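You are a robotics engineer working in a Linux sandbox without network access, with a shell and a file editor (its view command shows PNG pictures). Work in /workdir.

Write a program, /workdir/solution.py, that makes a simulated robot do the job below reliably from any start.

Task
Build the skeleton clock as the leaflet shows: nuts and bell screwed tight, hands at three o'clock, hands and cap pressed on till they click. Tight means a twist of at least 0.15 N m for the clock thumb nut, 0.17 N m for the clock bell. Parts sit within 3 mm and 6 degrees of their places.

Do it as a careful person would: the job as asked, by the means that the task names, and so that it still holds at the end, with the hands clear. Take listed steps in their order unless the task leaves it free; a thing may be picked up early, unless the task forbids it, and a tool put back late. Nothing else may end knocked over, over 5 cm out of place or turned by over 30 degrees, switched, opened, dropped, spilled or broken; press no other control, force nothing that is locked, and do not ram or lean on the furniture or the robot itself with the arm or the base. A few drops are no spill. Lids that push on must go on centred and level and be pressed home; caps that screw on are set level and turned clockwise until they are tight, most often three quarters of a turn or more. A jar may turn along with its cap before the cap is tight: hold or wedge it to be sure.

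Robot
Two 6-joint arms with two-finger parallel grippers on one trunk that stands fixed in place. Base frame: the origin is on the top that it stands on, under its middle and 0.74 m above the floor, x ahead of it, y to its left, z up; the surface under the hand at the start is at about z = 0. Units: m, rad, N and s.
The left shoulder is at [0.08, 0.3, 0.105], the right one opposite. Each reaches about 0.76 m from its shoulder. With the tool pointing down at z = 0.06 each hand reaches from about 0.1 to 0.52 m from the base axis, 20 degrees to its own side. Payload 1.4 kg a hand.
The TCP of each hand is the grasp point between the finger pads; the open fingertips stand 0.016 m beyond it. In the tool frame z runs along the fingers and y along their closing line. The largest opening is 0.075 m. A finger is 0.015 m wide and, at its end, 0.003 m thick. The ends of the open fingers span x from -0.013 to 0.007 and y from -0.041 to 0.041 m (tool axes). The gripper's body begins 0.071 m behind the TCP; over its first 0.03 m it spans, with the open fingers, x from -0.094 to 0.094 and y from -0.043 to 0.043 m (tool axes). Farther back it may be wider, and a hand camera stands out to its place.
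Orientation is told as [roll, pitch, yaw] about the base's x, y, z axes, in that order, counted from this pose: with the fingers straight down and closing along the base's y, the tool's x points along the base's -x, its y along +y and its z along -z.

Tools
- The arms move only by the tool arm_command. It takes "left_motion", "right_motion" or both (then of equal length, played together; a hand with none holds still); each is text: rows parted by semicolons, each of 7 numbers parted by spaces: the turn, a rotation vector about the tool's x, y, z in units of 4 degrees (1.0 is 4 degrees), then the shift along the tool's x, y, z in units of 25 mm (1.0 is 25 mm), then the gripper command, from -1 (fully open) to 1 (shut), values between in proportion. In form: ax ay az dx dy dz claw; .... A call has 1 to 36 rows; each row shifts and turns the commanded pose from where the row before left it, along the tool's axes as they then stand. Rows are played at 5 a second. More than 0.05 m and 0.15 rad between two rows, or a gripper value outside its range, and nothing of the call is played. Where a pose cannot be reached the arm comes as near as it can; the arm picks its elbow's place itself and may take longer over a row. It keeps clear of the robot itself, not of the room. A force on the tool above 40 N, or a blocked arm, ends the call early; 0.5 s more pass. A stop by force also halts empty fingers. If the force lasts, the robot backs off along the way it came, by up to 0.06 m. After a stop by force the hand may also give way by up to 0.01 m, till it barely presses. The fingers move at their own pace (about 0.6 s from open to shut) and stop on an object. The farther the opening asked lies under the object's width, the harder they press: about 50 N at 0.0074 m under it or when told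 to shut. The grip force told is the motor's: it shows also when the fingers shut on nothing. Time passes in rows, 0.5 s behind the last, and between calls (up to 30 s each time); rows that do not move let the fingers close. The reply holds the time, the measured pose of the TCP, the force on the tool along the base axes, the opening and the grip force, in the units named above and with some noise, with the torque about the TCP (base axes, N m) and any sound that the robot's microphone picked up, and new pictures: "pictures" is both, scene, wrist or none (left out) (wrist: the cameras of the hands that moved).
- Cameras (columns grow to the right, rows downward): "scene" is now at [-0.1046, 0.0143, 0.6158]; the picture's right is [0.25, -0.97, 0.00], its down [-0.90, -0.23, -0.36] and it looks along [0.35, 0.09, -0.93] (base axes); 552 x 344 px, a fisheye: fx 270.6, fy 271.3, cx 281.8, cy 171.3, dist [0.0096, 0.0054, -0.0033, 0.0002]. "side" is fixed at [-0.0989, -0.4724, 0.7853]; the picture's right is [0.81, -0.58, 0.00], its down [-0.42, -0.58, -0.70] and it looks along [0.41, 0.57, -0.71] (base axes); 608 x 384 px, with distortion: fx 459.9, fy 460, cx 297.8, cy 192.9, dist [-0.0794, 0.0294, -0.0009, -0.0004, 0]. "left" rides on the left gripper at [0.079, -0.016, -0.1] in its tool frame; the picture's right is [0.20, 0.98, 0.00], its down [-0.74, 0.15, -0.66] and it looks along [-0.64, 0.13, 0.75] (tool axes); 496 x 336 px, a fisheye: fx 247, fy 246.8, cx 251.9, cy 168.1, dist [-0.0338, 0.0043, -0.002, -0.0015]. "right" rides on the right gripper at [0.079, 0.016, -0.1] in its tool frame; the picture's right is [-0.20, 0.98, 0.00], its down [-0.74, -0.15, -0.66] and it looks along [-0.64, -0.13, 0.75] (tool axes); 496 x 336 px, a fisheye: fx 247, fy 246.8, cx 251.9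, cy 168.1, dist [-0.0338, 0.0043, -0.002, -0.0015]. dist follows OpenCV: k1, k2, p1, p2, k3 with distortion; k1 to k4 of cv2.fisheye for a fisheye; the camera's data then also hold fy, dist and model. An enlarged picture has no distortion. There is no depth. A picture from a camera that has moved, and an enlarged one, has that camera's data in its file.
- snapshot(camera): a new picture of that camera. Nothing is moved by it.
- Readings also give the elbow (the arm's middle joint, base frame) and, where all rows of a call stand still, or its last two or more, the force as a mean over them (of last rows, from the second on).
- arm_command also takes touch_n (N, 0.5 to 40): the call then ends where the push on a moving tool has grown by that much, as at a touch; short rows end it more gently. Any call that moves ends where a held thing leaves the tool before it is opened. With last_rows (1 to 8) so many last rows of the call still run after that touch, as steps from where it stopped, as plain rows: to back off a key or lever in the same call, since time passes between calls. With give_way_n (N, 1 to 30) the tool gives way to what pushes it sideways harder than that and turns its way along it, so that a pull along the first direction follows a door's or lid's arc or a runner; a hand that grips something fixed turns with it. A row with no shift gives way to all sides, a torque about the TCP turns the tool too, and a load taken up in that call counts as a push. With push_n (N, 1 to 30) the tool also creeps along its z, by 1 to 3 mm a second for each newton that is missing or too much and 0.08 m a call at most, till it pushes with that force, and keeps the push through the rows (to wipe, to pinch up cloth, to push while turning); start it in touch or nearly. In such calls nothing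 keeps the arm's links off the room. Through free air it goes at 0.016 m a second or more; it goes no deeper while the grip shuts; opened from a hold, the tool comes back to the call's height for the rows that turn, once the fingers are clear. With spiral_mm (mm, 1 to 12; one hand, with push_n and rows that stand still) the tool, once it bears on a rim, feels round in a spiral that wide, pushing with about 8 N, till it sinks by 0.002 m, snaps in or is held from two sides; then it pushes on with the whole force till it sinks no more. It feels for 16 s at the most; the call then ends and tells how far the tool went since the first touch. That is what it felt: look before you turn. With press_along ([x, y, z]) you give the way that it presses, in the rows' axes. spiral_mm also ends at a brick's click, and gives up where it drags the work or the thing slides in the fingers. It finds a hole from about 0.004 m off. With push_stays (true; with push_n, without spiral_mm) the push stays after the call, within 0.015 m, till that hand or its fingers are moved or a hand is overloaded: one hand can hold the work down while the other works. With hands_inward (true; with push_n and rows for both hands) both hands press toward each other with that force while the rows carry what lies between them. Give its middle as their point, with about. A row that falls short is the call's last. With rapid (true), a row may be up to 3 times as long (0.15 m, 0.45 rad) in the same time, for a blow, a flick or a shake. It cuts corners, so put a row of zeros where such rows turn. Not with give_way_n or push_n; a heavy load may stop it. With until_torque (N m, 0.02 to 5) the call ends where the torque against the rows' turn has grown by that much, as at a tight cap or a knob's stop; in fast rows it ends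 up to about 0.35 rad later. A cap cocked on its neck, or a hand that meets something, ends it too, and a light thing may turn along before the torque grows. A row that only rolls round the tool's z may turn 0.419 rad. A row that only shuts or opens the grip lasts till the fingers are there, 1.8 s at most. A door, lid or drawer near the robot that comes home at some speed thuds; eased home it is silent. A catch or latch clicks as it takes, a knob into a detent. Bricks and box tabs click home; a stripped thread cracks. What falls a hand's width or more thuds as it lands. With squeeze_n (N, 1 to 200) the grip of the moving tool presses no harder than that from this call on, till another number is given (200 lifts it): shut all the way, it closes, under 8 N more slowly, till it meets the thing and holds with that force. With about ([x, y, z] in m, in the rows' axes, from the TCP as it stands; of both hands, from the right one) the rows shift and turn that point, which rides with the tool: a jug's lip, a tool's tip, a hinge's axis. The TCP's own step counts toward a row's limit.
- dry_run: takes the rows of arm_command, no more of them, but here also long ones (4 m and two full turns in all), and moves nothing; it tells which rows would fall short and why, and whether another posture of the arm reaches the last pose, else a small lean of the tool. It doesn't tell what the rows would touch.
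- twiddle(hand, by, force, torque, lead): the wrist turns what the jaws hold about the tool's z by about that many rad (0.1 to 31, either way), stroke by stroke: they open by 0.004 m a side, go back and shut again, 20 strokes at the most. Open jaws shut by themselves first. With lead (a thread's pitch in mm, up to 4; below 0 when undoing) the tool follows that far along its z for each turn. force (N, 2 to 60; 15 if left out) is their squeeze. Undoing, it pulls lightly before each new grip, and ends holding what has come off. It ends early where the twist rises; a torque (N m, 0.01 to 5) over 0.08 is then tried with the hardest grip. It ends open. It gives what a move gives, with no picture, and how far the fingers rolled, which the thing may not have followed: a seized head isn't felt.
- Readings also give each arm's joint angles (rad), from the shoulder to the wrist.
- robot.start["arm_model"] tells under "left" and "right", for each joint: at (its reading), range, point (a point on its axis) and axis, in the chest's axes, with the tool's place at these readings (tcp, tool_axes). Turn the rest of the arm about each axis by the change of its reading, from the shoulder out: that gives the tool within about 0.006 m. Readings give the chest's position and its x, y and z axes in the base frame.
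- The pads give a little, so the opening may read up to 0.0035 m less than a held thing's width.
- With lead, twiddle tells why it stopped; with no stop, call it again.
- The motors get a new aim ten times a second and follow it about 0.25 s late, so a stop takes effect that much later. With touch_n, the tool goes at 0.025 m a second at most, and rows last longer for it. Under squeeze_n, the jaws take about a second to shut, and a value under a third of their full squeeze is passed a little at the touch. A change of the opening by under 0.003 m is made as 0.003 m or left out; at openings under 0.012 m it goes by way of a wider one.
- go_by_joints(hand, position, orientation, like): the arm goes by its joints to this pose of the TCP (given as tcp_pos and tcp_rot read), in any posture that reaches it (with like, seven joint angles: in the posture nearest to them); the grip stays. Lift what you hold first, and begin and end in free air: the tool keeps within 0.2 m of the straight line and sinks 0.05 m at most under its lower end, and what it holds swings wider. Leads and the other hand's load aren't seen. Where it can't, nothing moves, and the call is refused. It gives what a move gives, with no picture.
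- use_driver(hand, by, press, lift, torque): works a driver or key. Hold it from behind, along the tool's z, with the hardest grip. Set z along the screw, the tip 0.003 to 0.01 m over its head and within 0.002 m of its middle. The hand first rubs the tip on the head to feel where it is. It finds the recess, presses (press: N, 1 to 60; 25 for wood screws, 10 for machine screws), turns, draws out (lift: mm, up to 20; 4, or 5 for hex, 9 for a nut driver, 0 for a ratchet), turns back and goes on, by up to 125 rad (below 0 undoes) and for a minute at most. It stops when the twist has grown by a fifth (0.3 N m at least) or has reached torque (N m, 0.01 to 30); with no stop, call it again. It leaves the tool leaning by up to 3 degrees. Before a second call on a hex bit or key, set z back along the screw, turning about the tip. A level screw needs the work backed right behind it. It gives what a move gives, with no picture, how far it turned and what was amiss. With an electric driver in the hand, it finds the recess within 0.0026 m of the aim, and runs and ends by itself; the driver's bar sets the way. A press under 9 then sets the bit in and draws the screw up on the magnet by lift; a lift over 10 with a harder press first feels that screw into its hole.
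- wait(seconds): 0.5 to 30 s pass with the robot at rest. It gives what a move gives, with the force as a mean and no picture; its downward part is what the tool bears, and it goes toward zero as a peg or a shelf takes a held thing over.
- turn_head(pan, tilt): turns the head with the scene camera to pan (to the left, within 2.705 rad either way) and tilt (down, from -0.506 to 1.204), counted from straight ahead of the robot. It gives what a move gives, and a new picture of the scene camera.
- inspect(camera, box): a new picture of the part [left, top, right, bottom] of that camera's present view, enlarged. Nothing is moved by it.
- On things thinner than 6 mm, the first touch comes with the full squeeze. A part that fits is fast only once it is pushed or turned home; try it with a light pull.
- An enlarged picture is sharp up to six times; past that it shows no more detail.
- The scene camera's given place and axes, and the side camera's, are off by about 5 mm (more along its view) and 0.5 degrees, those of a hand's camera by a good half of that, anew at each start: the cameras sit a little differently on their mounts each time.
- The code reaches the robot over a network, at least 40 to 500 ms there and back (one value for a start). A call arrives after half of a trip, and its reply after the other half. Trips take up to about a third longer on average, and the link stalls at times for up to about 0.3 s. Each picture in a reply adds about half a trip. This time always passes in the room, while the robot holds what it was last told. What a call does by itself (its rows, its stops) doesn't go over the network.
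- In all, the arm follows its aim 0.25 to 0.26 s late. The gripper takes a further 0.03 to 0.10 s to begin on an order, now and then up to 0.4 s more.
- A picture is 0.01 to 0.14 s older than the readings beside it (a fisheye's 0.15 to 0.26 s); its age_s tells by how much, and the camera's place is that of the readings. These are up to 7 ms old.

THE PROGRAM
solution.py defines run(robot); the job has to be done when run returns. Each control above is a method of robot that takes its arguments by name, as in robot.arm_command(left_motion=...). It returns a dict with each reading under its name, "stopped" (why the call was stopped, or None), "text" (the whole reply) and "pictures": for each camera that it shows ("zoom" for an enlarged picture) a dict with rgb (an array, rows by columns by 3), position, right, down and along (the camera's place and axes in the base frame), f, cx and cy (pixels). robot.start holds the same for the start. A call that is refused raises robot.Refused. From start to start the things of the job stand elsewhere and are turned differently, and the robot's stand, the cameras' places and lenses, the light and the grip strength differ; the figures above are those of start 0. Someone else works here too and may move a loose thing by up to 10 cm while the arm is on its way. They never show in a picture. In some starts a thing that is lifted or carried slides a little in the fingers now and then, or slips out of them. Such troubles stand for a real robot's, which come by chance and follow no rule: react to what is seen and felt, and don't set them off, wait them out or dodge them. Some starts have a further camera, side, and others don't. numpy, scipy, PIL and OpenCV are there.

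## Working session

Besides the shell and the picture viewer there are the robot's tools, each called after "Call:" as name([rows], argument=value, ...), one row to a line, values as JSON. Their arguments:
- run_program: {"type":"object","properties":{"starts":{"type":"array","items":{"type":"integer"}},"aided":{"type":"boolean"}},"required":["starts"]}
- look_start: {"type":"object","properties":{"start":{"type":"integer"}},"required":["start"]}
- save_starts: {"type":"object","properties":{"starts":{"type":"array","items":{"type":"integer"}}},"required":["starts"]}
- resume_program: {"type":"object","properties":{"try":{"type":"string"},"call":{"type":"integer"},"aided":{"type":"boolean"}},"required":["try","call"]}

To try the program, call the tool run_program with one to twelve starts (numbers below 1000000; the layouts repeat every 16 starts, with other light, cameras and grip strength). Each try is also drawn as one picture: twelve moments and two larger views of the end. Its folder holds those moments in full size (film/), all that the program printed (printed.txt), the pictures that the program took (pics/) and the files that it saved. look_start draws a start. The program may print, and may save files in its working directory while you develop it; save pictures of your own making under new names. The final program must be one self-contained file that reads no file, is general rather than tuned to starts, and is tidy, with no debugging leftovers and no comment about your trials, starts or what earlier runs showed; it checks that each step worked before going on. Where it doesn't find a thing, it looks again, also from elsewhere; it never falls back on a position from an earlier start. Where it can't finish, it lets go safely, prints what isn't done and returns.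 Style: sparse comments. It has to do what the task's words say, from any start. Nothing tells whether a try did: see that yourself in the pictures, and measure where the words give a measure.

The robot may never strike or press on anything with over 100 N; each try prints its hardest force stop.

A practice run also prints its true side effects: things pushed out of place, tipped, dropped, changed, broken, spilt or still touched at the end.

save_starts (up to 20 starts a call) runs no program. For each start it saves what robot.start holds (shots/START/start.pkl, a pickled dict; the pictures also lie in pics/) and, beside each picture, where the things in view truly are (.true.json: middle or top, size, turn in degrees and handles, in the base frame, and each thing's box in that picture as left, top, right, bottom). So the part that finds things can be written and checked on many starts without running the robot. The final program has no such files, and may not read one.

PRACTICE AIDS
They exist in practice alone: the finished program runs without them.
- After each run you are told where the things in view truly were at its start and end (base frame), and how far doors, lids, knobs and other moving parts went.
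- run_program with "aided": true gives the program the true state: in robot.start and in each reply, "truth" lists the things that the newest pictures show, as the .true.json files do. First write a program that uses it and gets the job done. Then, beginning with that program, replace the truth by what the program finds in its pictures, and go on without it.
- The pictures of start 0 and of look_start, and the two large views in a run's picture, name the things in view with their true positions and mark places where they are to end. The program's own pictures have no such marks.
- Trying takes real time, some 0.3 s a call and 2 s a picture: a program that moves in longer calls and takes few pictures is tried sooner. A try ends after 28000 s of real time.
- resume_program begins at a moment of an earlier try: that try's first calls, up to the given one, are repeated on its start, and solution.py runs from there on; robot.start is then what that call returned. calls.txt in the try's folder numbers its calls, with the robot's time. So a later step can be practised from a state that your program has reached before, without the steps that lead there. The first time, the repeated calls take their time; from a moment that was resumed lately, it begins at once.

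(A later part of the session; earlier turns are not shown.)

```bash
cd /workdir; cat src/a_geometry.py src/b_shapes.py src/c_parts.py
```

```text
"""Builds the skeleton clock. Lengths are in mm, angles in rad, poses are 4 x 4 matrices."""
from functools import partial
from itertools import islice, product

import cv2
import numpy as np
from scipy.ndimage import median_filter
from scipy.optimize import least_squares
from scipy.spatial import cKDTree
from scipy.spatial.distance import cdist

inv, norm, deg = np.linalg.inv, np.linalg.norm, np.radians
UP = np.array([0., 0., 1.])
DOWN = np.diag([-1., 1., -1., 1.])


class Trouble(Exception):
    """A try at a step did not work."""


class Lost(Exception):
    """A step cannot be done."""


# ---------------------------------------------------------------- geometry

def pose(place=(0, 0, 0), turn=(0, 0, 0)):
    M = np.eye(4)
    M[:3, :3] = cv2.Rodrigues(np.array(turn, float))[0]
    M[:3, 3] = place
    return M


def at(x, y, z=0., yaw=0.):
    return pose((x, y, z), (0, 0, yaw))


def raised(M, by):
    return at(0, 0, by) @ M


def axes_pose(place, x, y, z):
    u, _, v = np.linalg.svd(np.array([x, y, z], float).T)
    M = pose(place)
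    M[:3, :3] = u @ v
    return M


def turn_of(M):
    return cv2.Rodrigues(np.ascontiguousarray(M[:3, :3]))[0].ravel()


def twist(M):
    return np.r_[M[:3, 3], turn_of(M)]


def carry(M, points):
    return np.asarray(points) @ M[:3, :3].T + M[:3, 3]


def wrap(angle):
    return (angle + np.pi) % (2 * np.pi) - np.pi


def circle(count):
    return np.linspace(0, 2 * np.pi, count, endpoint=False)


def yaw_of(M):
    return np.arctan2(M[1, 0], M[0, 0])


def tilt_of(M):
    return np.arccos(np.clip(M[2, 2], -1, 1))


def apart(A, B):
    return norm(A[:2, 3] - B[:2, 3])


def level(M, z=None):
    return at(M[0, 3], M[1, 3], M[2, 3] if z is None else z, yaw_of(M))


def spun(M, axis, angle):
    """M, turned about the upright line through the point axis."""
    return at(*axis, angle) @ at(*-axis) @ M


def heading_of(tool):
    return np.arctan2(-tool[0, 1], tool[1, 1])


def lean_of(tool):
    return np.arctan2(-tool[2, 0], -tool[2, 2])


def tool_at(tip, yaw, lean=0.):
    """The TCP's pose with the fingertips at tip; a lean points them away from the camera's side."""
    return at(*tip, yaw) @ pose(turn=(0, -lean, 0)) @ DOWN @ at(0, 0, -TIP)


# ---------------------------------------------------------------- shapes

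class Shape:
    """A thing's edges (point, tangent, is it a printed line), its turned walls and its solid bulk."""

    def __init__(self, step=1.):
        self.step = step
        self.edges = np.zeros((0, 7))
        self.walls = np.zeros((0, 6))
        self.rods = np.zeros((0, 5))
        self.blocks = np.zeros((0, 6))
        self.domes = []

    def spread(self, length, least):
        n = max(least, int(length / self.step))
        return (np.arange(n) + .5) / n

    def ring(self, r, z, x=0., y=0., printed=False):
        a = 2 * np.pi * self.spread(2 * np.pi * min(r, 3.5 * r ** .5), 20)
        c, s, one = np.cos(a), np.sin(a), np.ones_like(a)
        self.edges = np.vstack([self.edges, np.c_[x + r * c, y + r * s, z * one, -s, c, 0 * one, printed * one]])
        return self

    def chamfer(self, r):
        """The lead-in that every bore has on its underside."""
        return self.ring(r - .25, 0).ring(r + .8, 0)

    def path(self, corners, z=None):
        corners = np.array([c if z is None else (*c, z) for c in corners], float)
        for a, b in zip(corners, corners[1:]):
            t = self.spread(norm(b - a), 2)[:, None]
            rows = np.c_[a + t * (b - a), np.tile((b - a) / norm(b - a), (len(t), 1)), 0 * t]
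            self.edges = np.vstack([self.edges, rows])
        return self

    def rectangle(self, x0, x1, y0, y1, z):
        return self.path([(x0, y0), (x1, y0), (x1, y1), (x0, y1), (x0, y0)], z)

    def wall(self, profile, x=0., y=0.):
        for (r0, z0), (r1, z1) in zip(profile, profile[1:]):
            t = self.spread(np.hypot(r1 - r0, z1 - z0), 2)
            one = np.ones_like(t)
            rows = np.c_[x * one, y * one, r0 + t * (r1 - r0), z0 + t * (z1 - z0), (z1 - z0) * one, (r0 - r1) * one]
            self.walls = np.vstack([self.walls, rows])
        return self

    def rod(self, r, z0, z1, x=0., y=0.):
        self.rods = np.vstack([self.rods, [x, y, r, z0, z1]])
        return self

    def tube(self, r, z0, z1, x=0., y=0.):
        return self.rod(r, z0, z1, x, y).wall([(r, z0 + .7), (r, z1 - .7)], x, y)

    def dome(self, r, z):
        self.domes.append((r, z * UP))
        return self

    def block(self, x0, x1, y0, y1, z0, z1):
        self.blocks = np.vstack([self.blocks, [x0, y0, z0, x1, y1, z1]])
        return self

    def add(self, other, M, edges=False):
        """Takes in the bulk, and if asked the edges, of an upright shape at M."""
        for x, y, r, z0, z1 in other.rods:
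            x, y, z = carry(M, (x, y, z0))
            self.rod(r, z, z + z1 - z0, x, y)
        self.blocks = np.vstack([self.blocks, other.blocks + np.tile(M[:3, 3], 2)])
        if edges:
            e = other.edges
            self.edges = np.vstack([self.edges, np.c_[carry(M, e[:, :3]), e[:, 3:6] @ M[:3, :3].T, e[:, 6]]])
        return self

    def core(self):
        """What of it is round about z."""
        core, e = Shape(self.step), self.edges
        core.edges = e[abs((e[:, :2] * e[:, 3:5]).sum(1)) + e[:, 6] < 1e-6]
        core.walls, core.domes, core.rods = self.walls, self.domes, self.rods[~self.rods[:, :2].any(1)]
        return core

    def skin(self):
        """Points spread over the bulk's top and rim."""
        points = []
        for x, y, r, z0, z1 in self.rods:
            for ring in np.arange(r, 0, -5):
                a = np.linspace(0, 2 * np.pi, int(1.5 * ring) + 5)[1:]
                for z in np.linspace(z0, z1, int((z1 - z0) / 10) + 2) if ring == r else (z1,):
                    points.append(np.c_[x + ring * np.cos(a), y + ring * np.sin(a), z + 0 * a])
        for x0, y0, _, x1, y1, z in self.blocks:
            x, y = np.meshgrid(np.linspace(x0, x1, int((x1 - x0) / 7) + 2), np.linspace(y0, y1, int((y1 - y0) / 7) + 2))
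            points.append(np.c_[x.ravel(), y.ravel(), np.full(x.size, z)])
        return np.vstack(points)

    def hides(self, points, eye):
        """Which points have some of this shape between them and the eye."""
        ray = (eye - points)[:, None] + 1e-9
        points = points[:, None]
        x, y, r, z0, z1 = self.rods.T
        a, b = (z0 + .15 - points[..., 2]) / ray[..., 2], (z1 - .15 - points[..., 2]) / ray[..., 2]
        t0, t1 = np.maximum(np.minimum(a, b), 0), np.minimum(np.maximum(a, b), 1)
        qx, qy = points[..., 0] - x, points[..., 1] - y
        t = np.clip(-(qx * ray[..., 0] + qy * ray[..., 1]) / (ray[..., :2] ** 2).sum(2), t0, np.maximum(t0, t1))
        hidden = ((t1 > t0) & (np.hypot(qx + t * ray[..., 0], qy + t * ray[..., 1]) < r - .1)).any(1)
        a, b = (self.blocks[:, :3] + .1 - points) / ray, (self.blocks[:, 3:] - .1 - points) / ray
        t0, t1 = np.maximum(np.minimum(a, b).max(2), 0), np.minimum(np.maximum(a, b).min(2), 1)
        return hidden | (t1 > t0).any(1)

    def outline(self, eye):
        """The edges and wall contours that are seen from eye."""
        x, y, r, z, out, up = self.walls.T
        cosine = (r - up * (eye[2] - z) / out) / (np.hypot(eye[0] - x, eye[1] - y) + 1e-9)
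        rows = [self.edges]
        for side in (1, -1):
            a = np.arctan2(eye[1] - y, eye[0] - x) + side * np.arccos(np.clip(cosine, -1, 1))
            points = np.c_[x + r * np.cos(a), y + r * np.sin(a), z]
            along = np.cross(np.c_[out * np.cos(a), out * np.sin(a), up], eye - points)
            rows.append(np.c_[points, along / norm(along, axis=1)[:, None], 0 * z][abs(cosine) < 1])
        for r, middle in self.domes:
            ray = (eye - middle) / norm(eye - middle)
            half = Shape(self.step).ring(r, 0).edges
            half = half[half[:, 0] < 0]
            M = at(*middle, np.arctan2(ray[1], ray[0])) @ pose(turn=(0, np.arccos(ray[2]), 0))
            rows.append(np.c_[carry(M, half[:, :3]), half[:, 3:6] @ M[:3, :3].T, half[:, 6]])
        rows = np.vstack(rows)
        return rows[~self.hides(rows[:, :3], eye)]


TIP = 16.
STUDS = [(85, -55), (85, 55), (-65, -55), (-65, 55)]
PINS = {'barrel': (-42.6, 0, 18), 'brass wheel': (0, 0, 88), 'copper wheel': (27.4, -27.3, 36),
        'escape wheel': (48.6, 0, 41), 'anchor': (79, 0, 41)}
DECK = 25.


def base_shape():
    s = Shape(2.).rectangle(-78, 98, -66, 66, 0).block(-78, 98, -66, 66, -4, 0).block(-88, 165, -81, 81, -DECK, -4)
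    for (x, y, top), mark in zip(PINS.values(), (33.8, 29.85, 25.8, 19.3, 0)):
        s.ring(8, 0, x, y).tube(2.5, 0, top - 3, x, y).rod(1.6, 0, top, x, y)
        if mark:
            s.ring(mark, 0, x, y, printed=True)
    for x, y in STUDS:
        s.tube(2.8, 0, 45, x, y).rod(2.8, 45, 57, x, y)
    return s.tube(5.9, 2, 33, 130).rod(5.9, -4, 44, 130)


def plate_shape():
    s = Shape(2.).rectangle(-78, 98, -66, 66, 3).rectangle(-64, -12, -44, 44, 3).rectangle(12, 72, -44, 44, 3)
    for x, y, r in [(x, y, 3.75) for x, y in STUDS] + [(0, 0, 3.15), (0, 30, 2.8), (0, -30, 2.8)]:
        s.ring(r, 3, x, y)
    for bar in ((-78, 98, 44, 66), (-78, 98, -66, -44), (-78, -64, -44, 44), (-12, 12, -44, 44), (72, 98, -44, 44)):
        s.block(*bar, 0, 3)
    return s


def barrel_shape():
    s = Shape().ring(2.9, 16).ring(8, 16).ring(25, 15.35).ring(26, 14.2).chamfer(2.9)
    return s.tube(26, 2.6, 14.2).rod(25, 14, 15.35).rod(33, 0, 2.6)


def wheel_shape(height, face, rim, teeth, bush=0):
    s = Shape(.8).ring(2.95, height).ring(7.82, height).ring(rim, face).ring(7.82, face)
    s.ring(rim, face - 2.6).chamfer(2.95).tube(7.82, face, height).rod(teeth, face - 2.6, face - .1).rod(7, 0, face - 1)
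    return s.ring(bush, height) if bush else s


def anchor_shape():
    s = Shape(.8).ring(2.95, 42).ring(7, 42).chamfer(2.95).ring(7, 0).tube(7, 0, 42)
    for k in (1, -1):
        s.path([(x, k * y) for x, y in ((3, 6.6), (-6.1, 25), (-13.9, 25), (-18.8, 19.6), (-8.3, 21), (-3.2, 6.3))], 30.4)
        for x, y in ((-1.5, 9), (-3.2, 13.5), (-5, 18), (-7, 22.5), (-11, 23), (-15, 21.5)):
            s.rod(2.5, 27.5, 30.3, x, k * y)
    return s


def pillar_shape():
    s = Shape(.8).ring(3.45, 44).ring(9, 44).ring(9, 40).chamfer(3.45).ring(9, 0).ring(9, 4)
    return s.tube(7, 6, 38).tube(9, 0, 4).tube(9, 40, 44).rod(7, 0, 44)


def nut_shape():
    s = Shape(.7).ring(3.4, 14).ring(11.04, 14).chamfer(3.4).ring(7.5, 0).ring(11.1, 4)
    return s.tube(7.5, 0, 4).tube(12, 4.3, 13).rod(11, 4, 14)


def hand_shape(length, width):
    s = Shape(.7).ring(2.83, 10).ring(8, 10).ring(3.2, 0).ring(8, 0).tube(8, 0, 10)
    s.path([(7.8, 1.9), (.715 * length, width), (length, 0), (.715 * length, -width), (7.8, -1.9)], 1)
    for x in np.arange(9, length, 3):
        s.rod(1.2, 0, .9, x)
    return s


def bell_shape():
    s = Shape(.8).ring(26.2, 0).wall([(26.2, 0), (25.7, 7), (21.3, 13.6)]).ring(21.1, 14.1).rod(25.4, 0, 7).rod(20.9, 0, 14)
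    s.ring(8.05, 19.1).tube(8.05, 19.1, 29).ring(8.5, 32.2).rod(8.2, 29, 32.3).rod(5, 32, 35)
    return s.wall([(8.5, 32.2), (1, 40.2)]).ring(1, 40.2).rod(.9, 32, 40)


def dial_shape():
    s = Shape().ring(3.15, 17).ring(10.45, 17).ring(10.45, 8.1).tube(10.45, 8.1, 17).ring(48, 8.1)
    s.rod(48, 6, 8.1).rod(2.5, 0, 6, 0, 30).rod(2.5, 0, 6, 0, -30)
    for way, side in product(circle(12), (.55, -.55)):
        s.path(carry(at(0, 0, 8.1, way), [(40.2, side, 0), (43.8, side, 0)]))
    return s.ring(44.44, 8.1, printed=True)


def cap_shape():
    return Shape(.5).ring(3.2, 0).ring(7, 0).tube(7, 0, 10).dome(7, 9.8).rod(3, 0, 16.1)


def leaflet_shape():
    return Shape(6.).path([(0, -214, 1), (0, 214, 1), (149, 214, 266), (149, -214, 266), (0, -214, 1)])


def fingers_shape(gap):
    s = Shape(.6)
    for k in (1, -1):
        for line in ([(6.2, 3.26, 13.3), (6.2, 7.16, -8.9)], [(6.2, 7.66, -11.9), (6.2, 11.06, -20.4)],
                     [(6.1, .2, 14.65), (6.1, .9, 14.65)], [(6.2, 1.2, 15.3), (6.2, 2.2, 15.3)],
                     [(5.1, 0, 14.65), (-1.3, 0, 14.65)]):
            s.path([(x, k * (gap / 2 + y), z) for x, y, z in line])
    return s


class Waist:
    """A place to grip a part: across width, at height over its foot, the fingers no lower than floor."""

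    def __init__(self, width, height, floor=None):
        self.width, self.height, self.floor = width, height, floor

    def grasp(self, yaw, lean):
        """The TCP's pose in the part's axes."""
        if self.floor is None:
            return tool_at((0, 0, self.height), yaw, lean) @ at(0, 0, 7)
        height = max(self.height, self.floor + 4 * np.cos(lean) + 6.5 * abs(np.sin(lean)))
        return tool_at((0, 0, height), yaw, lean) @ at(0, 0, 4)


class Part:
    """A kind of part; the first of its waists is the usual one. Its colour shows on ring (radius, height).
    It is looked for turns ways round; teeth are given by radius, height and number."""

    def __init__(self, name, shape, waists, colour, ring, count=1, turns=1, teeth=None):
        self.name, self.shape, self.waists = name, shape, [Waist(*waist) for waist in waists]
        self.colour, self.patch, self.count, self.turns = colour, Shape(3.).ring(*ring).edges[:, :3], count, turns
        self.skin, self.core, self.teeth = shape.skin(), shape.core(), teeth
        self.points, self.keyed = np.vstack([self.skin, shape.edges[:, :3]]), len(self.core.edges) < len(shape.edges)
        self.height, self.radius = self.skin[:, 2].max(), norm(self.skin[:, :2], axis=1).max()
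        self.reach, self.waist = max(self.radius, self.height / 2), self.waists[0]
        x, y, r, z0, z1 = shape.rods.T
        self.balance = np.average(np.c_[x, y, (z0 + z1) / 2], 0, r * r * (z1 - z0)) if len(r) else np.zeros(3)
        if teeth:
            self.core.ring(teeth[0] - .8, teeth[1])
        self.rough = shape if turns > 1 else self.core

    def doubt(self, shift, lift, tilt):
        return shift, shift, lift, tilt, tilt, .15 if self.keyed else 1e-4

    def standing(self, M, floor=0.):
        return raised(M, floor - carry(M, self.skin)[:, 2].min())

    def flipped(self, M):
        return M @ pose(UP * self.height, (np.pi, 0, 0))

    def stances(self, tipped=False):
        """Its poses on the bench: the usual ones, or those tipped, lying or upside down."""
        stances = []
        for tilt in np.linspace(0, np.pi, 13)[1:] if tipped else (0, .14) if self is DIAL else (0,):
            ways = circle(int(18 * np.sin(tilt) + 4) if .01 < tilt < 3.1 else 1)
            for way, yaw in product(ways, circle(1 if tipped else self.turns)):
                stances.append(self.standing(at(0, 0, 0, way) @ pose(turn=(tilt, 0, 0)) @ at(0, 0, -self.height / 2, yaw), 3))
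        return stances

    def topples(self, yaw):
        """For each of TILTS about the level line across yaw: the tilt at which it comes to rest from there."""
        x, _, z = carry(at(0, 0, 0, -yaw), self.skin - self.balance).T
        heights = (np.outer(np.sin(TILTS), x) - np.outer(np.cos(TILTS), z)).max(1)
        index = np.arange(len(TILTS))
        onward = (index + np.argmin([np.roll(heights, 1), heights, np.roll(heights, -1)], 0) - 1) % len(TILTS)
        for _ in TILTS:
            index = onward[index]
        return TILTS[index]


TILTS = wrap(circle(64))
BARREL = Part('barrel', barrel_shape(), [(52, 9, 5), (66, 1.3)], 'brass', (16, 15.2), teeth=(33.9, 2.6, 60))
BRASS = Part('brass wheel', wheel_shape(34, 20.5, 25, 30, 6.57), [(15.6, 27, 23.5), (60, 19.2), (15.5, 8)],
             'brass', (26.5, 20.5), teeth=(30, 20.5, 54))
COPPER = Part('copper wheel', wheel_shape(38, 25.5, 21, 26, 6.57), [(15.6, 32, 28), (52, 24.2), (15.5, 10)],
              'copper', (22.5, 25.5), teeth=(26.2, 25.5, 48))
ESCAPE = Part('escape wheel', wheel_shape(42, 30.5, 14.5, 19.5), [(15.6, 36.5, 33), (39, 29.2), (15.5, 12)],
              'steel', (15.6, 30.5), teeth=(19.4, 30.5, 24))
ANCHOR = Part('anchor', anchor_shape(), [(14, 37, 33), (14, 12)], 'blue', (4, 28), turns=12)
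PILLAR = Part('pillar', pillar_shape(), [(18, 38, 34), (18, 4)], 'brass', (3, 24), count=4)
PLATE = Part('front plate', plate_shape(), [(24, 0, -4)], 'brass', (8, 3), turns=24)
NUT = Part('thumb nut', nut_shape(), [(24, 8, 4)], 'brass', (7, 10), count=4)
BELL = Part('bell', bell_shape(), [(16.5, 26, 22), (52, 4)], 'steel', (15, 14))
DIAL = Part('dial', dial_shape(), [(21, 13, 10)], 'steel', (20, 8))
HOUR = Part('hour hand', hand_shape(30, 5.25), [(16, 5, 2.5)], 'black', (5, 7), turns=16)
MINUTE = Part('minute hand', hand_shape(44, 3.2), [(16, 5, 2.5)], 'black', (5, 7), turns=24)
CAP = Part('cap', cap_shape(), [(14, 6, 2)], 'brass', (4, 8))
LOOSE = [BARREL, BRASS, COPPER, ESCAPE, ANCHOR, PILLAR, NUT, BELL, DIAL, HOUR, MINUTE, CAP]


class Gripper:
    """The gripper's bulk in tool axes, at one opening."""
    LEVELS = [-62, -49, -37, -25, -7, 7, 16]
    BACK = [-94, -92, -58, -42, -24, -13, -6]
    THICK = [36, 34, 22, 14, 7.5, 4.5, 3]

    def __init__(self, gap):
        self.half = gap / 2
        wide = max(50, self.half + 36)
        self.boxes = np.array([(-96, -wide, -90, 9, wide, -62), (-96, -36, -270, -10, 36, -90), (-10, -30, -135, 100, 30, -84)])

    def finger_distance(self, points):
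        x, y, z = np.moveaxis(points, -1, 0)
        y = abs(y) - self.half
        dx = np.maximum(.75 * (np.interp(z, self.LEVELS, self.BACK) - x), x - 7)
        dy = np.maximum(-y, .9 * (y - np.interp(z, self.LEVELS, self.THICK)))
        return np.maximum(np.maximum(dx, dy), np.maximum(z - TIP, -62 - z))

    def distance(self, points):
        outside = np.maximum(self.boxes[:, :3] - points[:, None], points[:, None] - self.boxes[:, 3:]).max(2)
        return np.minimum(self.finger_distance(points), outside.min(1))

    def lowest(self, tool):
        """The height of the body's lowest corner."""
        return tool[2, 3] + np.minimum(self.boxes[:, :3] * tool[2, :3], self.boxes[:, 3:] * tool[2, :3]).sum(1).min()

    def lowest_finger(self, tool):
        x, y, z = tool[2, :3]
        corners = np.minimum(np.multiply(self.BACK, x), 7 * x) - np.add(self.THICK, self.half) * abs(y) + np.multiply(self.LEVELS, z)
        return tool[2, 3] + corners.min()

    def hides(self, points, eye):
        shares = np.linspace(.01, .85, 50)[:, None] ** 1.3
        return (self.finger_distance(points[:, None] + shares * (eye - points)[:, None]) < .6).any(1)
```

```bash
cd /workdir; cat src/d_vision.py src/d_vision2.py
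```

```text
# ---------------------------------------------------------------- vision

def coloured(name, colours):
    """Whether colours, given relative to the bench's grey, can be those of that stuff."""
    r, g, b = np.moveaxis(colours, -1, 0)
    light = r + g + b + .02
    warmth, yellow = (r - b) / light, (g - b) / (abs(r - b) + .01)
    return (light > 5.5) | {'brass': (warmth > .17) & (yellow > .35), 'copper': (warmth > .12) & (yellow < .44),
                            'blue': (warmth < -.06) & (light < 1.3), 'black': (abs(warmth) < .25) & (light < 1.4),
                            'steel': (abs(warmth) < .2) & (light > .7)}[name]


class Picture:
    """An enlarged (pinhole) picture, the camera's pose and the things that may block its view."""

    def __init__(self, shot, camera, screens=()):
        self.image = cv2.GaussianBlur(shot['rgb'].astype(np.float32), (0, 0), .8)
        self.f, self.middle = shot['f'], np.array([shot['cx'], shot['cy']])
        self.size = np.array(self.image.shape[1::-1])
        self.camera, self.screens = camera, list(screens)
        self.maps, self.grey = {}, np.median(self.image[::8, ::8], (0, 1))

    def pixels(self, points):
        return self.middle + self.f * points[..., :2] / np.maximum(points[..., 2:], 1)

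    def edges_of(self, shape, M, screens=(), clip=True):
        """Points on the shape's visible edges, their pixels, the edges' normals there and their kinds."""
        eye = self.camera[:3, 3]
        rows = shape.outline(carry(inv(M), eye))
        view = inv(self.camera) @ M
        pixels = self.pixels(carry(view, rows[:, :3]))
        if clip:
            keep = self.visible(carry(M, rows[:, :3]), screens)
            rows, pixels = rows[keep], pixels[keep]
        along = self.pixels(carry(view, rows[:, :3] + .01 * rows[:, 3:6])) - pixels
        normals = along[:, ::-1] * (-1, 1) / (norm(along, axis=1)[:, None] + 1e-12)
        return rows[:, :3], pixels, normals, rows[:, 6] > 0

    def inside(self, points, margin=0):
        seen = carry(inv(self.camera), points)
        pixels = self.pixels(seen)
        return (seen[:, 2] > 30) & (pixels > margin).all(1) & (pixels < self.size - 1 - margin).all(1)

    def visible(self, points, screens=()):
        keep = self.inside(points, 4)
        for screen, place in self.screens + list(screens):
            back = inv(place)
            keep[keep] = ~screen.hides(carry(back, points[keep]), carry(back, self.camera[:3, 3]))
        return keep

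    def colours(self, points):
        pixels = self.pixels(carry(inv(self.camera), points)).astype(np.float32)
        return cv2.remap(self.image, pixels[None], None, cv2.INTER_LINEAR, borderMode=cv2.BORDER_REPLICATE)[0]

    def shows(self, colour, points, radius):
        """Which points have some of that colour within radius of them."""
        mask = coloured(colour, self.image[::4, ::4] / self.grey)
        away = cv2.distanceTransform(np.uint8(~mask), cv2.DIST_L2, 3)
        seen = carry(inv(self.camera), points)
        x, y = (self.pixels(seen).clip(0, self.size - 1) // 4).astype(int).T
        return self.inside(points) & (away[y, x] < radius * self.f / seen[:, 2] / 4)

    def edge_maps(self, shrink):
        """For eight directions, how much a shrunk copy looks like an edge of that direction near each pixel."""
        if shrink not in self.maps:
            small = cv2.resize(self.image, None, fx=1 / shrink, fy=1 / shrink, interpolation=cv2.INTER_AREA)
            gx, gy = (cv2.Sobel(small, -1, *k) for k in ((1, 0), (0, 1)))
            a, b = (gx * gx - gy * gy).sum(2), 2 * (gx * gy).sum(2)
            size = np.hypot(a, b) + 1e-6
            strength = np.clip(np.sqrt(size) / (.55 * cv2.blur(small.mean(2), (5, 5)) + 22) - .15, 0, 1)
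            maps = [strength * np.maximum(a * np.cos(k) + b * np.sin(k), 0) ** 2 / size ** 2 for k in np.arange(8) * np.pi / 4]
            maps = np.array([cv2.GaussianBlur(m.astype(np.float32), (0, 0), .7) for m in maps])
            maps -= .7 * cv2.GaussianBlur(maps.mean(0), (0, 0), 2)
            self.maps[shrink] = np.pad(maps, ((0, 0), (1, 1), (1, 1)))
        return self.maps[shrink]

    def scan(self, shape, stance, spots, step):
        """How well the shape's edges match when it is shifted from stance to each spot; step is their spacing."""
        scores = np.zeros(len(spots))
        view = inv(self.camera)
        distance = norm(spots.mean(0) - self.camera[:3, 3])
        cells = np.floor((spots[:, :2] - spots[:, :2].min(0)) / (.25 * distance)) @ (1, 1000)
        for cell in np.unique(cells):
            group = spots[cells == cell]
            M = at(*group.mean(0)) @ stance
            points, _, normals, _ = self.edges_of(shape, M, clip=False)
            if len(points) < 12:
                continue
            every = len(points) // 70 + 1
            bins = np.round(np.arctan2(normals[::every, 1], normals[::every, 0]) * 8 / np.pi).astype(int) % 8
            scale = self.f / carry(view, M[:3, 3])[2]
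            shrink = 2 ** max(0., np.round(2 * np.log2(.55 * step * scale)) / 2)
            maps = self.edge_maps(shrink)
            seen = carry(view @ stance, points[::every]).astype(np.float32) + (group @ view[:3, :3].T).astype(np.float32)[:, None]
            x, y = ((seen[..., k] / seen[..., 2] * float(self.f / shrink) + float((self.middle[k] + .5) / shrink + 1))
                    .clip(0, maps.shape[2 - k] - 1).astype(np.int32) for k in (0, 1))
            scores[cells == cell] = maps[bins, y, x].mean(1) * min(1, 2.2 - 2.2 * abs(np.exp(.25j * np.pi * bins).mean()))
        return scores

    def snap(self, pixels, normals, printed, reach):
        """How far along each normal the nearest clear edge lies, and how clear it is."""
        steps = np.arange(-np.ceil(reach) - 3, np.ceil(reach) + 3.1, .5)
        spots = pixels[:, None] + normals[:, None] * steps[:, None]
        aside = normals[:, None, ::-1] * (-1.5, 1.5)
        strip = sum(cv2.remap(self.image, (spots + k * aside).astype(np.float32), None, cv2.INTER_LINEAR,
                              borderMode=cv2.BORDER_REPLICATE) for k in (-1, 0, 1)) / 3
        step = norm(strip[:, 7:-5] - strip[:, 5:-7], axis=2)
        line = (strip[:, 2:-10] + strip[:, 10:-2] - 2 * strip[:, 6:-6]).mean(2)
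        strength = np.where(printed[:, None], line, step)
        clear = (strength / (.018 * strip[:, 6:-6].mean(2) + 1.6))[:, 1:-1]
        steps = steps[7:-7]
        peak = (strength[:, 1:-1] >= strength[:, :-2]) & (strength[:, 1:-1] > strength[:, 2:])
        merit = np.where(peak, np.sqrt(abs(clear)) * np.exp(-(steps / reach) ** 2), 0) * (clear > .5)
        n, i = np.arange(len(pixels)), merit.argmax(1)
        a, b, c = strength[n, i], strength[n, i + 1], strength[n, i + 2]
        offset = steps[i] + .25 * np.clip((a - c) / np.minimum(a - 2 * b + c, -1e-6), -1, 1)
        return offset, np.clip(clear[n, i] - .5, 0, 1) * (merit[n, i] > 0)


class Fit:
    """A shape's pose as fitted to the edges in pictures. doubt is that of the guess: mm and rad, in its axes.
    score is the share of its edges that match, weakest that share among the edges of the worst direction."""

    def __init__(self, shape, guess, pictures, doubt, reach=2., screens=(), start=None):
        M = guess if start is None else start
        prior = np.diag(np.array(doubt, float) ** -2)
        self.score = self.weakest = self.count = 0
        for share in (1, 1, .7, .5, .35, .2, .1, 0):
            found = [self.match(picture, shape, M, reach * share, screens) for picture in pictures]
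            found = [f for f in found if f]
            if not found:
                break
            for _ in range(3):
                slopes, misses, clear, slack = map(np.concatenate, zip(*[self.misses(M, *f) for f in found]))
                weights = clear / (1 + (misses / slack) ** 2) ** 2 / slack ** 2 * min(1, 150 / len(clear))
                change = np.linalg.solve(slopes.T * weights @ slopes + prior,
                                         slopes.T @ (weights * misses) - prior @ twist(inv(guess) @ M))
                M = M @ pose(change[:3], change[3:])
            marks, (nx, ny) = clear * np.exp(-(misses / slack) ** 2), np.vstack([f[2] for f in found]).T
            ways = np.round(np.arctan2(ny, nx) * 4 / np.pi).astype(int) % 4
            self.score, self.count = marks.mean(), len(marks)
            self.weakest = ((np.bincount(ways, marks, 4) + 1) / (np.bincount(ways, minlength=4) + 3)).min()
        self.pose = M

    @staticmethod
    def match(picture, shape, M, reach, screens):
        points, pixels, normals, printed = picture.edges_of(shape, M, screens)
        if len(points) < 12:
            return None
        scale = picture.f / np.median(carry(inv(picture.camera) @ M, points)[:, 2])
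        slack = np.hypot(.9, scale * np.hypot(.1, .6 * reach))
        offsets, clear = picture.snap(pixels, normals, printed, max(2 * slack / 1.2, 2))
        return picture, points, normals, (pixels * normals).sum(1) + offsets, clear, np.full(len(clear), slack)

    @staticmethod
    def misses(M, picture, points, normals, targets, clear, slack):
        view = inv(picture.camera) @ M
        seen = carry(view, points)
        pull = np.c_[normals, -(normals * seen[:, :2]).sum(1) / seen[:, 2]] * picture.f / seen[:, 2:] @ view[:3, :3]
        return np.c_[pull, np.cross(points, pull)], targets - (picture.pixels(seen) * normals).sum(1), clear, slack


def best_of(fits):
    return max(fits, key=lambda fit: fit.score)


def grid(middle, span, step):
    x, y = np.meshgrid(*[np.arange(-k, k + step / 2, step) for k in np.broadcast_to(span, 2)])
    return np.c_[x.ravel() + middle[0], y.ravel() + middle[1], np.zeros(x.size)]


def best_places(picture, shape, stances, spots, step, count, spacing=8.):
    """The best matching poses of the shape, some way apart, among all stances at all spots."""
    scores = np.array([picture.scan(shape, stance, spots, step) for stance in stances])
    turns, places = np.array(stances)[:, :3, :3], []
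    for _ in range(count):
        k, i = np.unravel_index(scores.argmax(), scores.shape)
        if scores[k, i] > 0:
            places.append((scores[k, i], at(*spots[i]) @ stances[k]))
        scores[np.ix_(norm(turns - turns[k], axis=(1, 2)) < .35, norm(spots - spots[i], axis=1) < spacing)] = 0
    return places


def twelve_ahead(picture, M):
    """The dial's pose, turned so that x points at the red numeral, or where that does not show, at the nearest hour."""
    hub = [(Shape().rod(12, 8.2, 18), M)]

    def tints(patch, ways):
        points = np.vstack([carry(M @ at(0, 0, 8.1, way), patch) for way in ways])
        return picture.colours(points).reshape(len(ways), -1, 3), picture.visible(points, hub).reshape(len(ways), -1)

    ways = circle(360)
    colours, seen = tints([(r, 0, 0) for r in (40.3, 41, 41.7)], ways)
    light = colours.mean((1, 2))
    dark = np.clip(1 - light / (median_filter(light, 15, mode='wrap') + 1), 0, 1) * seen.all(1)
    hours = np.angle(dark ** 2 @ np.exp(12j * ways)) / 12 + circle(12)
    colours, seen = tints(grid((32, 0), (4.5, 5.5), .5), hours)
    r, g, b = np.moveaxis(colours / (np.percentile(colours, 75, axis=1, keepdims=True) + 1), -1, 0)
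    red = ((r - g - abs(g - b) > .08) & seen).mean(1)
    return M @ at(0, 0, 0, hours[red.argmax() if red.max() > 2 * np.sort(red)[-2] + .03 else 0])


def rating(picture, part, fit):
    """How surely a fit shows the part: by its edges, its colour and its teeth."""
    colour = np.median(picture.colours(carry(fit.pose, part.patch)), 0) / picture.grey
    score = fit.score + .5 * min(fit.weakest - fit.score + .15, 0) - .25 * (not coloured(part.colour, colour))
    if part.teeth:
        radius, height, count = part.teeth
        a = circle(4 * count)
        ring = picture.colours(carry(fit.pose, np.c_[radius * np.cos(a), radius * np.sin(a), height - 1 + 0 * a]))
        half, whole = (norm(ring - np.roll(ring, k, 0), axis=1).mean() for k in (2, 4))
        score += .3 * np.clip(1 - whole / (half + .01), -.5, .5)
    return score


class Thing:
    """A part where it was seen, how well it matched there and from where it was seen."""

    def __init__(self, part, place, score=1., length=1e3, eye=None):
        self.part, self.place, self.score, self.weight = part, place, score, (score - .4) * length
        self.eye, self.sure = self.middle + 200 * UP if eye is None else eye, eye is None

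    @property
    def middle(self):
        return carry(self.place, UP * self.part.height / 2)

    @property
    def heights(self):
        return carry(self.place, self.part.skin)[:, 2]

    def resembles(self, other):
        return self.part is other.part and norm(self.middle - other.middle) < 20

    def explains(self, other):
        """Whether the other is just a piece of this one."""
        if norm(self.middle - other.middle) > 160 or self.part is PLATE and other.part.colour != 'brass':
            return False
        points = carry(self.place, self.part.points) - other.eye
        rays = [point - other.eye for point in (other.middle, carry(other.place, UP * other.part.height))]
        return any(norm(np.cross(points, ray), axis=1).min() < 5 * norm(ray) for ray in rays)


def disc(middle, radius, step):
    spots = grid(middle, radius, step)
    return spots[norm(spots[:, :2] - middle[:2], axis=1) <= radius]


def sightings(picture, part, spots, step, tipped):
    """What looks like the part, upright or tipped, on these spots of one floor."""
    spots = spots[picture.shows(part.colour, spots + UP * part.height / 2, part.height / 2 + 6)]
    if not len(spots):
        return []
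    found, doubt = [], part.doubt(4, 6, .15 if tipped or part is DIAL else .04)
    shape = part.core if tipped else part.rough
    for match, M in best_places(picture, shape, part.stances(tipped), spots, step, 24 if tipped else 4, 14):
        if match < .12:
            break
        if part is DIAL:
            M = twelve_ahead(picture, Fit(shape, M, [picture], doubt, 2.5).pose)
        elif part.keyed and tipped:
            M = Fit(shape, M, [picture], doubt, 2.5).pose
            turned = [M @ at(0, 0, 0, yaw) for yaw in circle(2 * part.turns)]
            M = max(turned, key=lambda M: picture.scan(part.shape, M, np.zeros((1, 3)), step)[0])
        fit = Fit(part.shape, M, [picture], doubt, 1 if part is DIAL else 2 + .5 * tipped)
        low = carry(fit.pose, part.skin)[:, 2].min() - spots[0, 2]
        score = rating(picture, part, fit) - .02 * max(-5 - low, low - 15, 0) - .1 * (tipped and part in (NUT, CAP))
        if score > .45 and fit.count > .6 * len(part.shape.outline(carry(inv(fit.pose), picture.camera[:3, 3]))):
            found.append(Thing(part, fit.pose, score, fit.count * part.shape.step, picture.camera[:3, 3]))
    return sorted(found, key=lambda thing: -thing.weight)


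def agreed(part, guesses, pictures):
    """The thing that all the pictures bear out best, of those guessed and the same turned over."""
    things = []
    for guess, flip in product(guesses, (False, True)):
        place, ray = part.flipped(guess.place) if flip else guess.place, guess.middle - guess.eye
        shifts = np.outer(np.arange(-12, 13, 2), ray / norm(ray))
        place = at(*shifts[sum(picture.scan(part.rough, place, shifts, 1.5) for picture in pictures).argmax()]) @ place
        place = Fit(part.shape, place, pictures, part.doubt(4, 4, .12), 2.5).pose
        fits = [Fit(part.shape, place, [picture], part.doubt(1, 1, .025), 1) for picture in pictures]
        scores = np.array([rating(picture, part, fit) for picture, fit in zip(pictures, fits)])
        things.append(((scores - .35) @ [fit.count for fit in fits], Thing(part, place, np.sort(scores)[-2:].mean())))
    return max(things, key=lambda pair: pair[0])[1]


def sift(things):
    """The sightings that nothing better explains, best first."""
    kept = []
    for thing in sorted(things, key=lambda thing: -thing.weight):
        if not any(other.explains(thing) for other in kept):
            kept.append(thing)
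    return kept
```

```bash
cd /workdir; cat src/e_arm.py
```

```text
# ---------------------------------------------------------------- arms

def shot_pose(shot):
    return axes_pose(1000 * np.array(shot['position']), shot['right'], shot['down'], shot['along'])


def enlarge(robot, camera, lens, spot, radius):
    """An enlarged shot of a ball around spot, which is given in the fisheye camera's axes."""
    off = np.hypot(spot[0], spot[1]) + 1e-9
    angle = np.arctan2(off, spot[2])
    angle *= 1 + sum(k * angle ** (2 * i + 2) for i, k in enumerate(lens['dist']))
    middle = np.array([lens['cx'], lens['cy']]) + lens['f'] * angle * spot[:2] / off
    size = np.array(lens['rgb'].shape[1::-1])
    half = int(np.clip(lens['f'] * np.arctan2(radius, norm(spot)), size[0] / 12, size[1] / 2))
    x, y = (int(k) for k in np.clip(middle, half, size - half))
    return robot.inspect(camera=camera, box=[x - half, y - half, x + half, y + half])['pictures']['zoom']


class Arm:
    """One arm with its hand camera. Poses are true ones: the readings, corrected by what the camera has shown."""
    JOINTS = [0, 1, 3, 4, 5, 6]
    HAND = np.array([(-81, -66, -108, 15, 61, -35), (-78, -37, -250, -7, 30, -90), (63, -34, -131, 98, -6, -107)])
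    DOUBT = np.r_[.015, .02, .03, .05, .05, .03, .005, .015, .02, .01, 3, 3, 3, .006, .006, .006]

    def __init__(self, robot, side):
        self.robot, self.side = robot, side
        start = robot.start
        model, chest = start['arm_model'][side], 1000 * np.array(start['chest position'])
        self.zero, self.limits, points, axes = (np.array(model[k])[self.JOINTS] for k in ('at', 'range', 'point', 'axis'))
        self.points, self.axes = 1000 * points + chest, axes / norm(axes, axis=1)[:, None]
        self.rest = axes_pose(1000 * np.array(model['tcp']) + chest, *model['tool_axes'])
        self.errors = np.zeros(len(self.DOUBT))
        self.claw, self.grey, self.clicked, self.fingertips = -1., None, False, (-1., None)
        self.take(start)
        self.aim = self.reading
        self.lens = start['pictures'][side]
        self.mount = inv(self.reading) @ shot_pose(self.lens)

    def take(self, reply):
        def get(name):
            return np.array(reply[f'{self.side}_{name}'])

        roll, pitch, yaw = get('tcp_rot')
        self.reply, self.q, self.gap = reply, get('joint angles')[self.JOINTS], 1000 * float(get('finger_gap'))
        self.force = np.array(reply.get(f'{self.side}_mean force', get('contact_force')))
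        self.torque = get('wrist_torque')
        self.clicked |= any(sound in str(reply.get('heard')) for sound in ('snap', 'click'))
        self.note(at(*1000 * get('tcp_pos'), yaw) @ pose(turn=(0, pitch, 0)) @ pose(turn=(roll, 0, 0)) @ DOWN)
        return reply

    def note(self, reading):
        self.reading = reading
        self.q = self.solve(reading, self.q, true=False, margin=-.1)[0]

    def chain(self, q):
        M, points, axes = np.eye(4), np.zeros((6, 3)), np.zeros((6, 3))
        for i, angle in enumerate(q - self.zero):
            points[i], axes[i] = M[:3, :3] @ self.points[i] + M[:3, 3], M[:3, :3] @ self.axes[i]
            joint = pose(turn=self.axes[i] * angle)
            joint[:3, 3] = self.points[i] - joint[:3, :3] @ self.points[i]
            M = M @ joint
        return M @ self.rest, points, axes

    def true_chain(self, q):
        """The chain with the joints' offsets and their sag under the hand's weight."""
        M, points, axes = self.chain(q)
        lever = (M[:3, 3] + 3 * points[5]) / 4 - points[1:5]
        load = (axes[1:5, 1] * lever[:, 0] - axes[1:5, 0] * lever[:, 1]) / 300
        return self.chain(q + self.errors[:6] + np.r_[0, self.errors[6:10] * load, 0])

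    def solve(self, goal, q=None, true=True, margin=.04, stiff=200.):
        """The joint readings that come nearest to goal and the miss; stiff weighs a radian in mm."""
        low, high = self.limits[:, 0] + margin, self.limits[:, 1] - margin
        if q is None:
            bearing = self.bearing(goal[:3, 3])
            q = np.array([-bearing, .4, 1.3, 1.2, np.pi / 2, wrap(heading_of(goal) - bearing)])
        q = np.clip(q, low, high)
        for _ in range(30):
            M, points, axes = self.true_chain(q) if true else self.chain(q)
            miss = np.r_[goal[:3, 3] - M[:3, 3], stiff * turn_of(goal @ inv(M))]
            slopes = np.vstack([np.cross(axes, M[:3, 3] - points).T, stiff * axes.T])
            pull = slopes.T @ miss
            slopes[:, (q <= low) & (pull < 0) | (q >= high) & (pull > 0)] = 0
            change = np.linalg.solve(slopes.T @ slopes + 4 * np.eye(6), slopes.T @ miss)
            q = np.clip(q + change / max(1, abs(change).max() / .4), low, high)
            if abs(change).max() < 5e-5:
                break
        return q, norm(miss)

    def bearing(self, point):
        return np.arctan2(point[1] - self.points[0, 1], point[0] - self.points[0, 0])

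    def radius(self, point):
        return norm(np.asarray(point)[:2] - self.points[0, :2])

    @property
    def tool(self):
        return self.true_chain(self.q)[0]

    @property
    def eye(self):
        """The camera's pose in tool axes."""
        return self.mount @ pose(self.errors[10:13], self.errors[13:])

    def look(self, point, radius, screens=()):
        spot = carry(inv(self.tool @ self.eye), point)
        shot = enlarge(self.robot, self.side, self.lens, spot, radius)
        self.note(shot_pose(shot) @ inv(self.mount))
        tool = self.tool
        picture = Picture(shot, tool @ self.eye, [(Gripper(self.gap), tool), *screens])
        if self.grey is not None:
            picture.grey = self.grey
        return picture

    def row(self, step=np.eye(4)):
        return ' '.join(f'{k:.4f}' for k in np.r_[turn_of(step) / deg(4), step[:3, 3] / 25, self.claw])

    def send(self, rows, **options):
        """Plays the rows; gives the reason if they were stopped."""
        for i in range(0, len(rows), 36):
            motion = {f'{self.side}_motion': '; '.join(rows[i:i + 36])}
            try:
                reply = self.take(self.robot.arm_command(**motion, **options))
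            except self.robot.Refused as refusal:
                raise Trouble(f'a move was refused: {refusal}')
            stopped = reply['stopped'] or 'out of reach' in reply['text'] and 'a pose is out of reach'
            if stopped:
                if 'left the tool' in stopped:
                    self.take(self.robot.wait(seconds=1.5))
                self.aim = self.reading
                return stopped
        return None

    def rows(self, poses, pace, swing=.13):
        steps = [inv(A) @ B for A, B in zip(poses, poses[1:])]
        costs = np.cumsum([0] + [max(norm(s[:3, 3]) / pace, norm(turn_of(s)) / swing, 1e-6) for s in steps])
        rows, last = [], poses[0]
        for cost in np.linspace(0, costs[-1], int(np.ceil(costs[-1])) + 1)[1:]:
            i = min(np.searchsorted(costs, cost), len(steps)) - 1
            share = (cost - costs[i]) / (costs[i + 1] - costs[i])
            now = poses[i] @ pose(share * steps[i][:3, 3], share * turn_of(steps[i]))
            rows.append(self.row(inv(last) @ now))
            last = now
        return rows

    def follow(self, *legs, pace=40., fine=True, **options):
        """Goes through each leg's joint readings; a fine move keeps the motors' aim as far ahead as it now is."""
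        first = last = self.reading if fine else self.aim
        rows = []
        for leg in filter(len, legs):
            poses = [last] + [self.chain(q)[0] for q in leg]
            rows += self.rows(poses, pace) + [self.row()]
            last = poses[-1]
        self.aim = self.aim @ inv(first) @ last
        return self.send(rows + [self.row()] * (1 if pace < 20 else 4), **options)

    def move(self, *goals, **options):
        """Straight on through the goals."""
        path = [self.q]
        for goal in goals:
            q, miss = self.solve(goal, path[-1], margin=.005)
            if miss > 2:
                raise Trouble('a pose is out of reach')
            path.append(q)
        return self.follow(path[1:], **options)

    def approach(self, goal):
        """Comes down to goal with every joint moving one set way, so that their friction always leaves the same error."""
        q, miss = self.solve(goal, self.q, margin=.005)
        if miss > 2:
            raise Trouble('a pose is out of reach')
        self.follow([np.clip(q + (.02, -.022, -.028, .025, .028, .035), *self.limits.T)], [q], pace=5)

    def settle(self, goal, within=.7, tries=3):
        for _ in range(tries):
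            miss = twist(inv(self.tool) @ goal)
            if norm(miss[:3]) < within and norm(miss[3:]) < within / 100:
                break
            self.move(goal, pace=15)

    def feel(self, goal, force=8., within=1.2):
        """Goes slowly to goal, unless something is in the way; gives the way that is left."""
        way = goal[:3, 3] - self.tool[:3, 3]
        left, stalls = norm(way), 0
        way = way / left
        while left > within and stalls < 2:
            stopped = self.move(goal, pace=5, touch_n=force)
            before, left = left, (goal[:3, 3] - self.tool[:3, 3]) @ way
            stalls += (1 + bool(stopped)) * (left > before - .8)
        return left

    def relax(self):
        """Takes the strain out of the arm."""
        step, self.aim = inv(self.aim) @ self.reading, self.reading
        if norm(step[:3, 3]) > 1.5:
            self.send([self.row(step)])

    def column(self, start, q, height):
        """Joint readings on the way straight up from start, leaning only where the arm has to."""
        path = [q]
        rise = height - carry(start, (0, 0, TIP))[2]
        for by in np.linspace(0, rise, int(max(rise, 0) / 15) + 2)[1:] if rise > 1 else ():
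            path.append(self.solve(raised(start, by), path[-1], stiff=15.)[0])
        return path

    def route(self, goal, rise, drop, tuck=None):
        """Up till the fingertips are at rise, across (if asked, drawn in to the radius tuck) and down from drop."""
        up, down = self.column(self.tool, self.q, rise), self.column(goal, self.solve(goal)[0], drop)[::-1]
        stops = [up[-1], down[0]]
        if tuck:
            inward = -np.sign(self.points[0, 1])
            ways = [inward * min(inward * self.bearing(self.chain(q)[0][:3, 3]), 1.2) for q in stops]
            stops[1:1] = [self.solve(self.posture(way, tuck, max(rise, drop)), stiff=15.)[0] for way in ways]
        across = [q for a, b in zip(stops, stops[1:]) for q in np.linspace(a, b, int(abs(a - b).max() / .05) + 2)[1:]]
        return up[1:], across, down[1:]

    def elbow_room(self, q, cloud=np.zeros((0, 3))):
        """How far the hand keeps from the robot's body, and the wrist from the head's mast and the cloud."""
        tool, points, axes = self.chain(q)
        foot = points[0] * (1, 1, 0)
        rods = ((60 * UP, (-130, 0, 480), 24), (20 * UP, 21 * UP, 49), (foot, foot + 60 * UP, 49),
                (points[1] - 25 * axes[1], points[1] + 25 * axes[1], 37), (points[1], points[2], 39))
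        lines = np.vstack([np.linspace(a, b, 12) for a, b, _ in rods])
        near = (carry(inv(tool), lines) * (1, np.sign(foot[1]), 1))[:, None]
        hand = norm(np.maximum(np.maximum(self.HAND[:, :3] - near, near - self.HAND[:, 3:]), 0), axis=2).min(1)
        wrist = np.array([points[3], points[4], points[4] + 60 * axes[4]])
        return min((hand - np.repeat([rod[2] for rod in rods], 12)).min(), cdist(wrist, lines[:12]).min() - 62,
                   cdist(wrist, cloud[cloud[:, 2] > 60]).min(initial=99) - 42)

    def allows(self, path):
        """Whether the robot would follow these joint readings; near its own body it is asked."""
        if min(map(self.elbow_room, path)) > 25:
            return True
        poses = [self.aim] + [self.chain(q)[0] for q in path[::-(len(path) // 30 + 1)][::-1]]
        rows = '; '.join(self.row(inv(A) @ B) for A, B in zip(poses, poses[1:]))
        return 'every row is in reach' in self.robot.dry_run(**{f'{self.side}_motion': rows})['text']

    def posture(self, bearing, radius, height):
        return tool_at(carry(at(*self.points[0, :2], height, bearing), (radius, 0, 0)), bearing)

    def ease(self, cloud, *goals):
        """How comfortably the arm goes through the goals; below zero, it can't."""
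        q, ease = None, 1.
        for goal in goals:
            if goal[2, 2] > -.4 or self.radius(goal[:3, 3]) > 740:
                return -1.
            q, miss = self.solve(goal, q, margin=.07)
            if miss > .3:
                return -1.
            slack = np.minimum(q - self.limits[:, 0], self.limits[:, 1] - q).min()
            ease = min(ease, slack / .3, self.elbow_room(q, cloud) / 25, 2 - 1.8 * abs(q[4] - np.pi / 2))
        return ease

    def open(self, gap):
        self.claw = float(np.clip(1 - gap / 37.5, -1, 1))
        return self.send([self.row()] * 2)

    def shut(self, squeeze=200):
        self.claw = 1.
        return self.send([self.row()] * 3, squeeze_n=squeeze)

    def see_fingers(self):
        """Finds the middle between the open fingertips in the camera's axes."""
        self.take(self.robot.wait(seconds=1))
        self.mount = inv(self.reading) @ shot_pose(self.robot.snapshot(camera=self.side)['pictures'][self.side])
        picture, shape = self.look(carry(self.tool, (6, 0, 5)), 56), fingers_shape(self.gap)
        picture.camera, picture.screens = self.mount, []
        starts = best_places(picture, shape, [at(0, 0, z) for z in range(-10, 11, 2)], grid((0, 0), 10, .75), .75, 6, 2)
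        fit = best_of(Fit(shape, M, [picture], (4, 4, 4, .005, .005, .005), 1) for _, M in starts)
        if fit.score > self.fingertips[0]:
            self.fingertips = fit.score, carry(inv(self.mount) @ fit.pose, (0, 0, TIP))

    def adjust(self, sights, place):
        """Fits the arm's errors and the level thing's place to sights: joint readings and the thing's pose in the camera."""
        def misses(x):
            self.errors = x[4:] * self.DOUBT
            thing = place @ at(x[0], x[1], x[2], x[3] / 100)
            rows = [x[4:], x[:4] / (8, 8, .5, 3)]
            for q, seen in sights:
                tool = self.true_chain(q)[0]
                rows.append(twist(inv(tool) @ thing @ inv(seen) @ inv(self.eye)) / (.6, .6, .6, .003, .003, .003))
            rows.append((carry(self.eye, self.fingertips[1]) - (0, 0, TIP)) / .25)
            return np.concatenate(rows)

        x = least_squares(misses, np.r_[np.zeros(4), self.errors / self.DOUBT], loss='soft_l1', f_scale=3, max_nfev=25).x
        self.spread = np.sqrt(np.mean(misses(x)[len(x):] ** 2))
        return place @ at(x[0], x[1], x[2], x[3] / 100)
```

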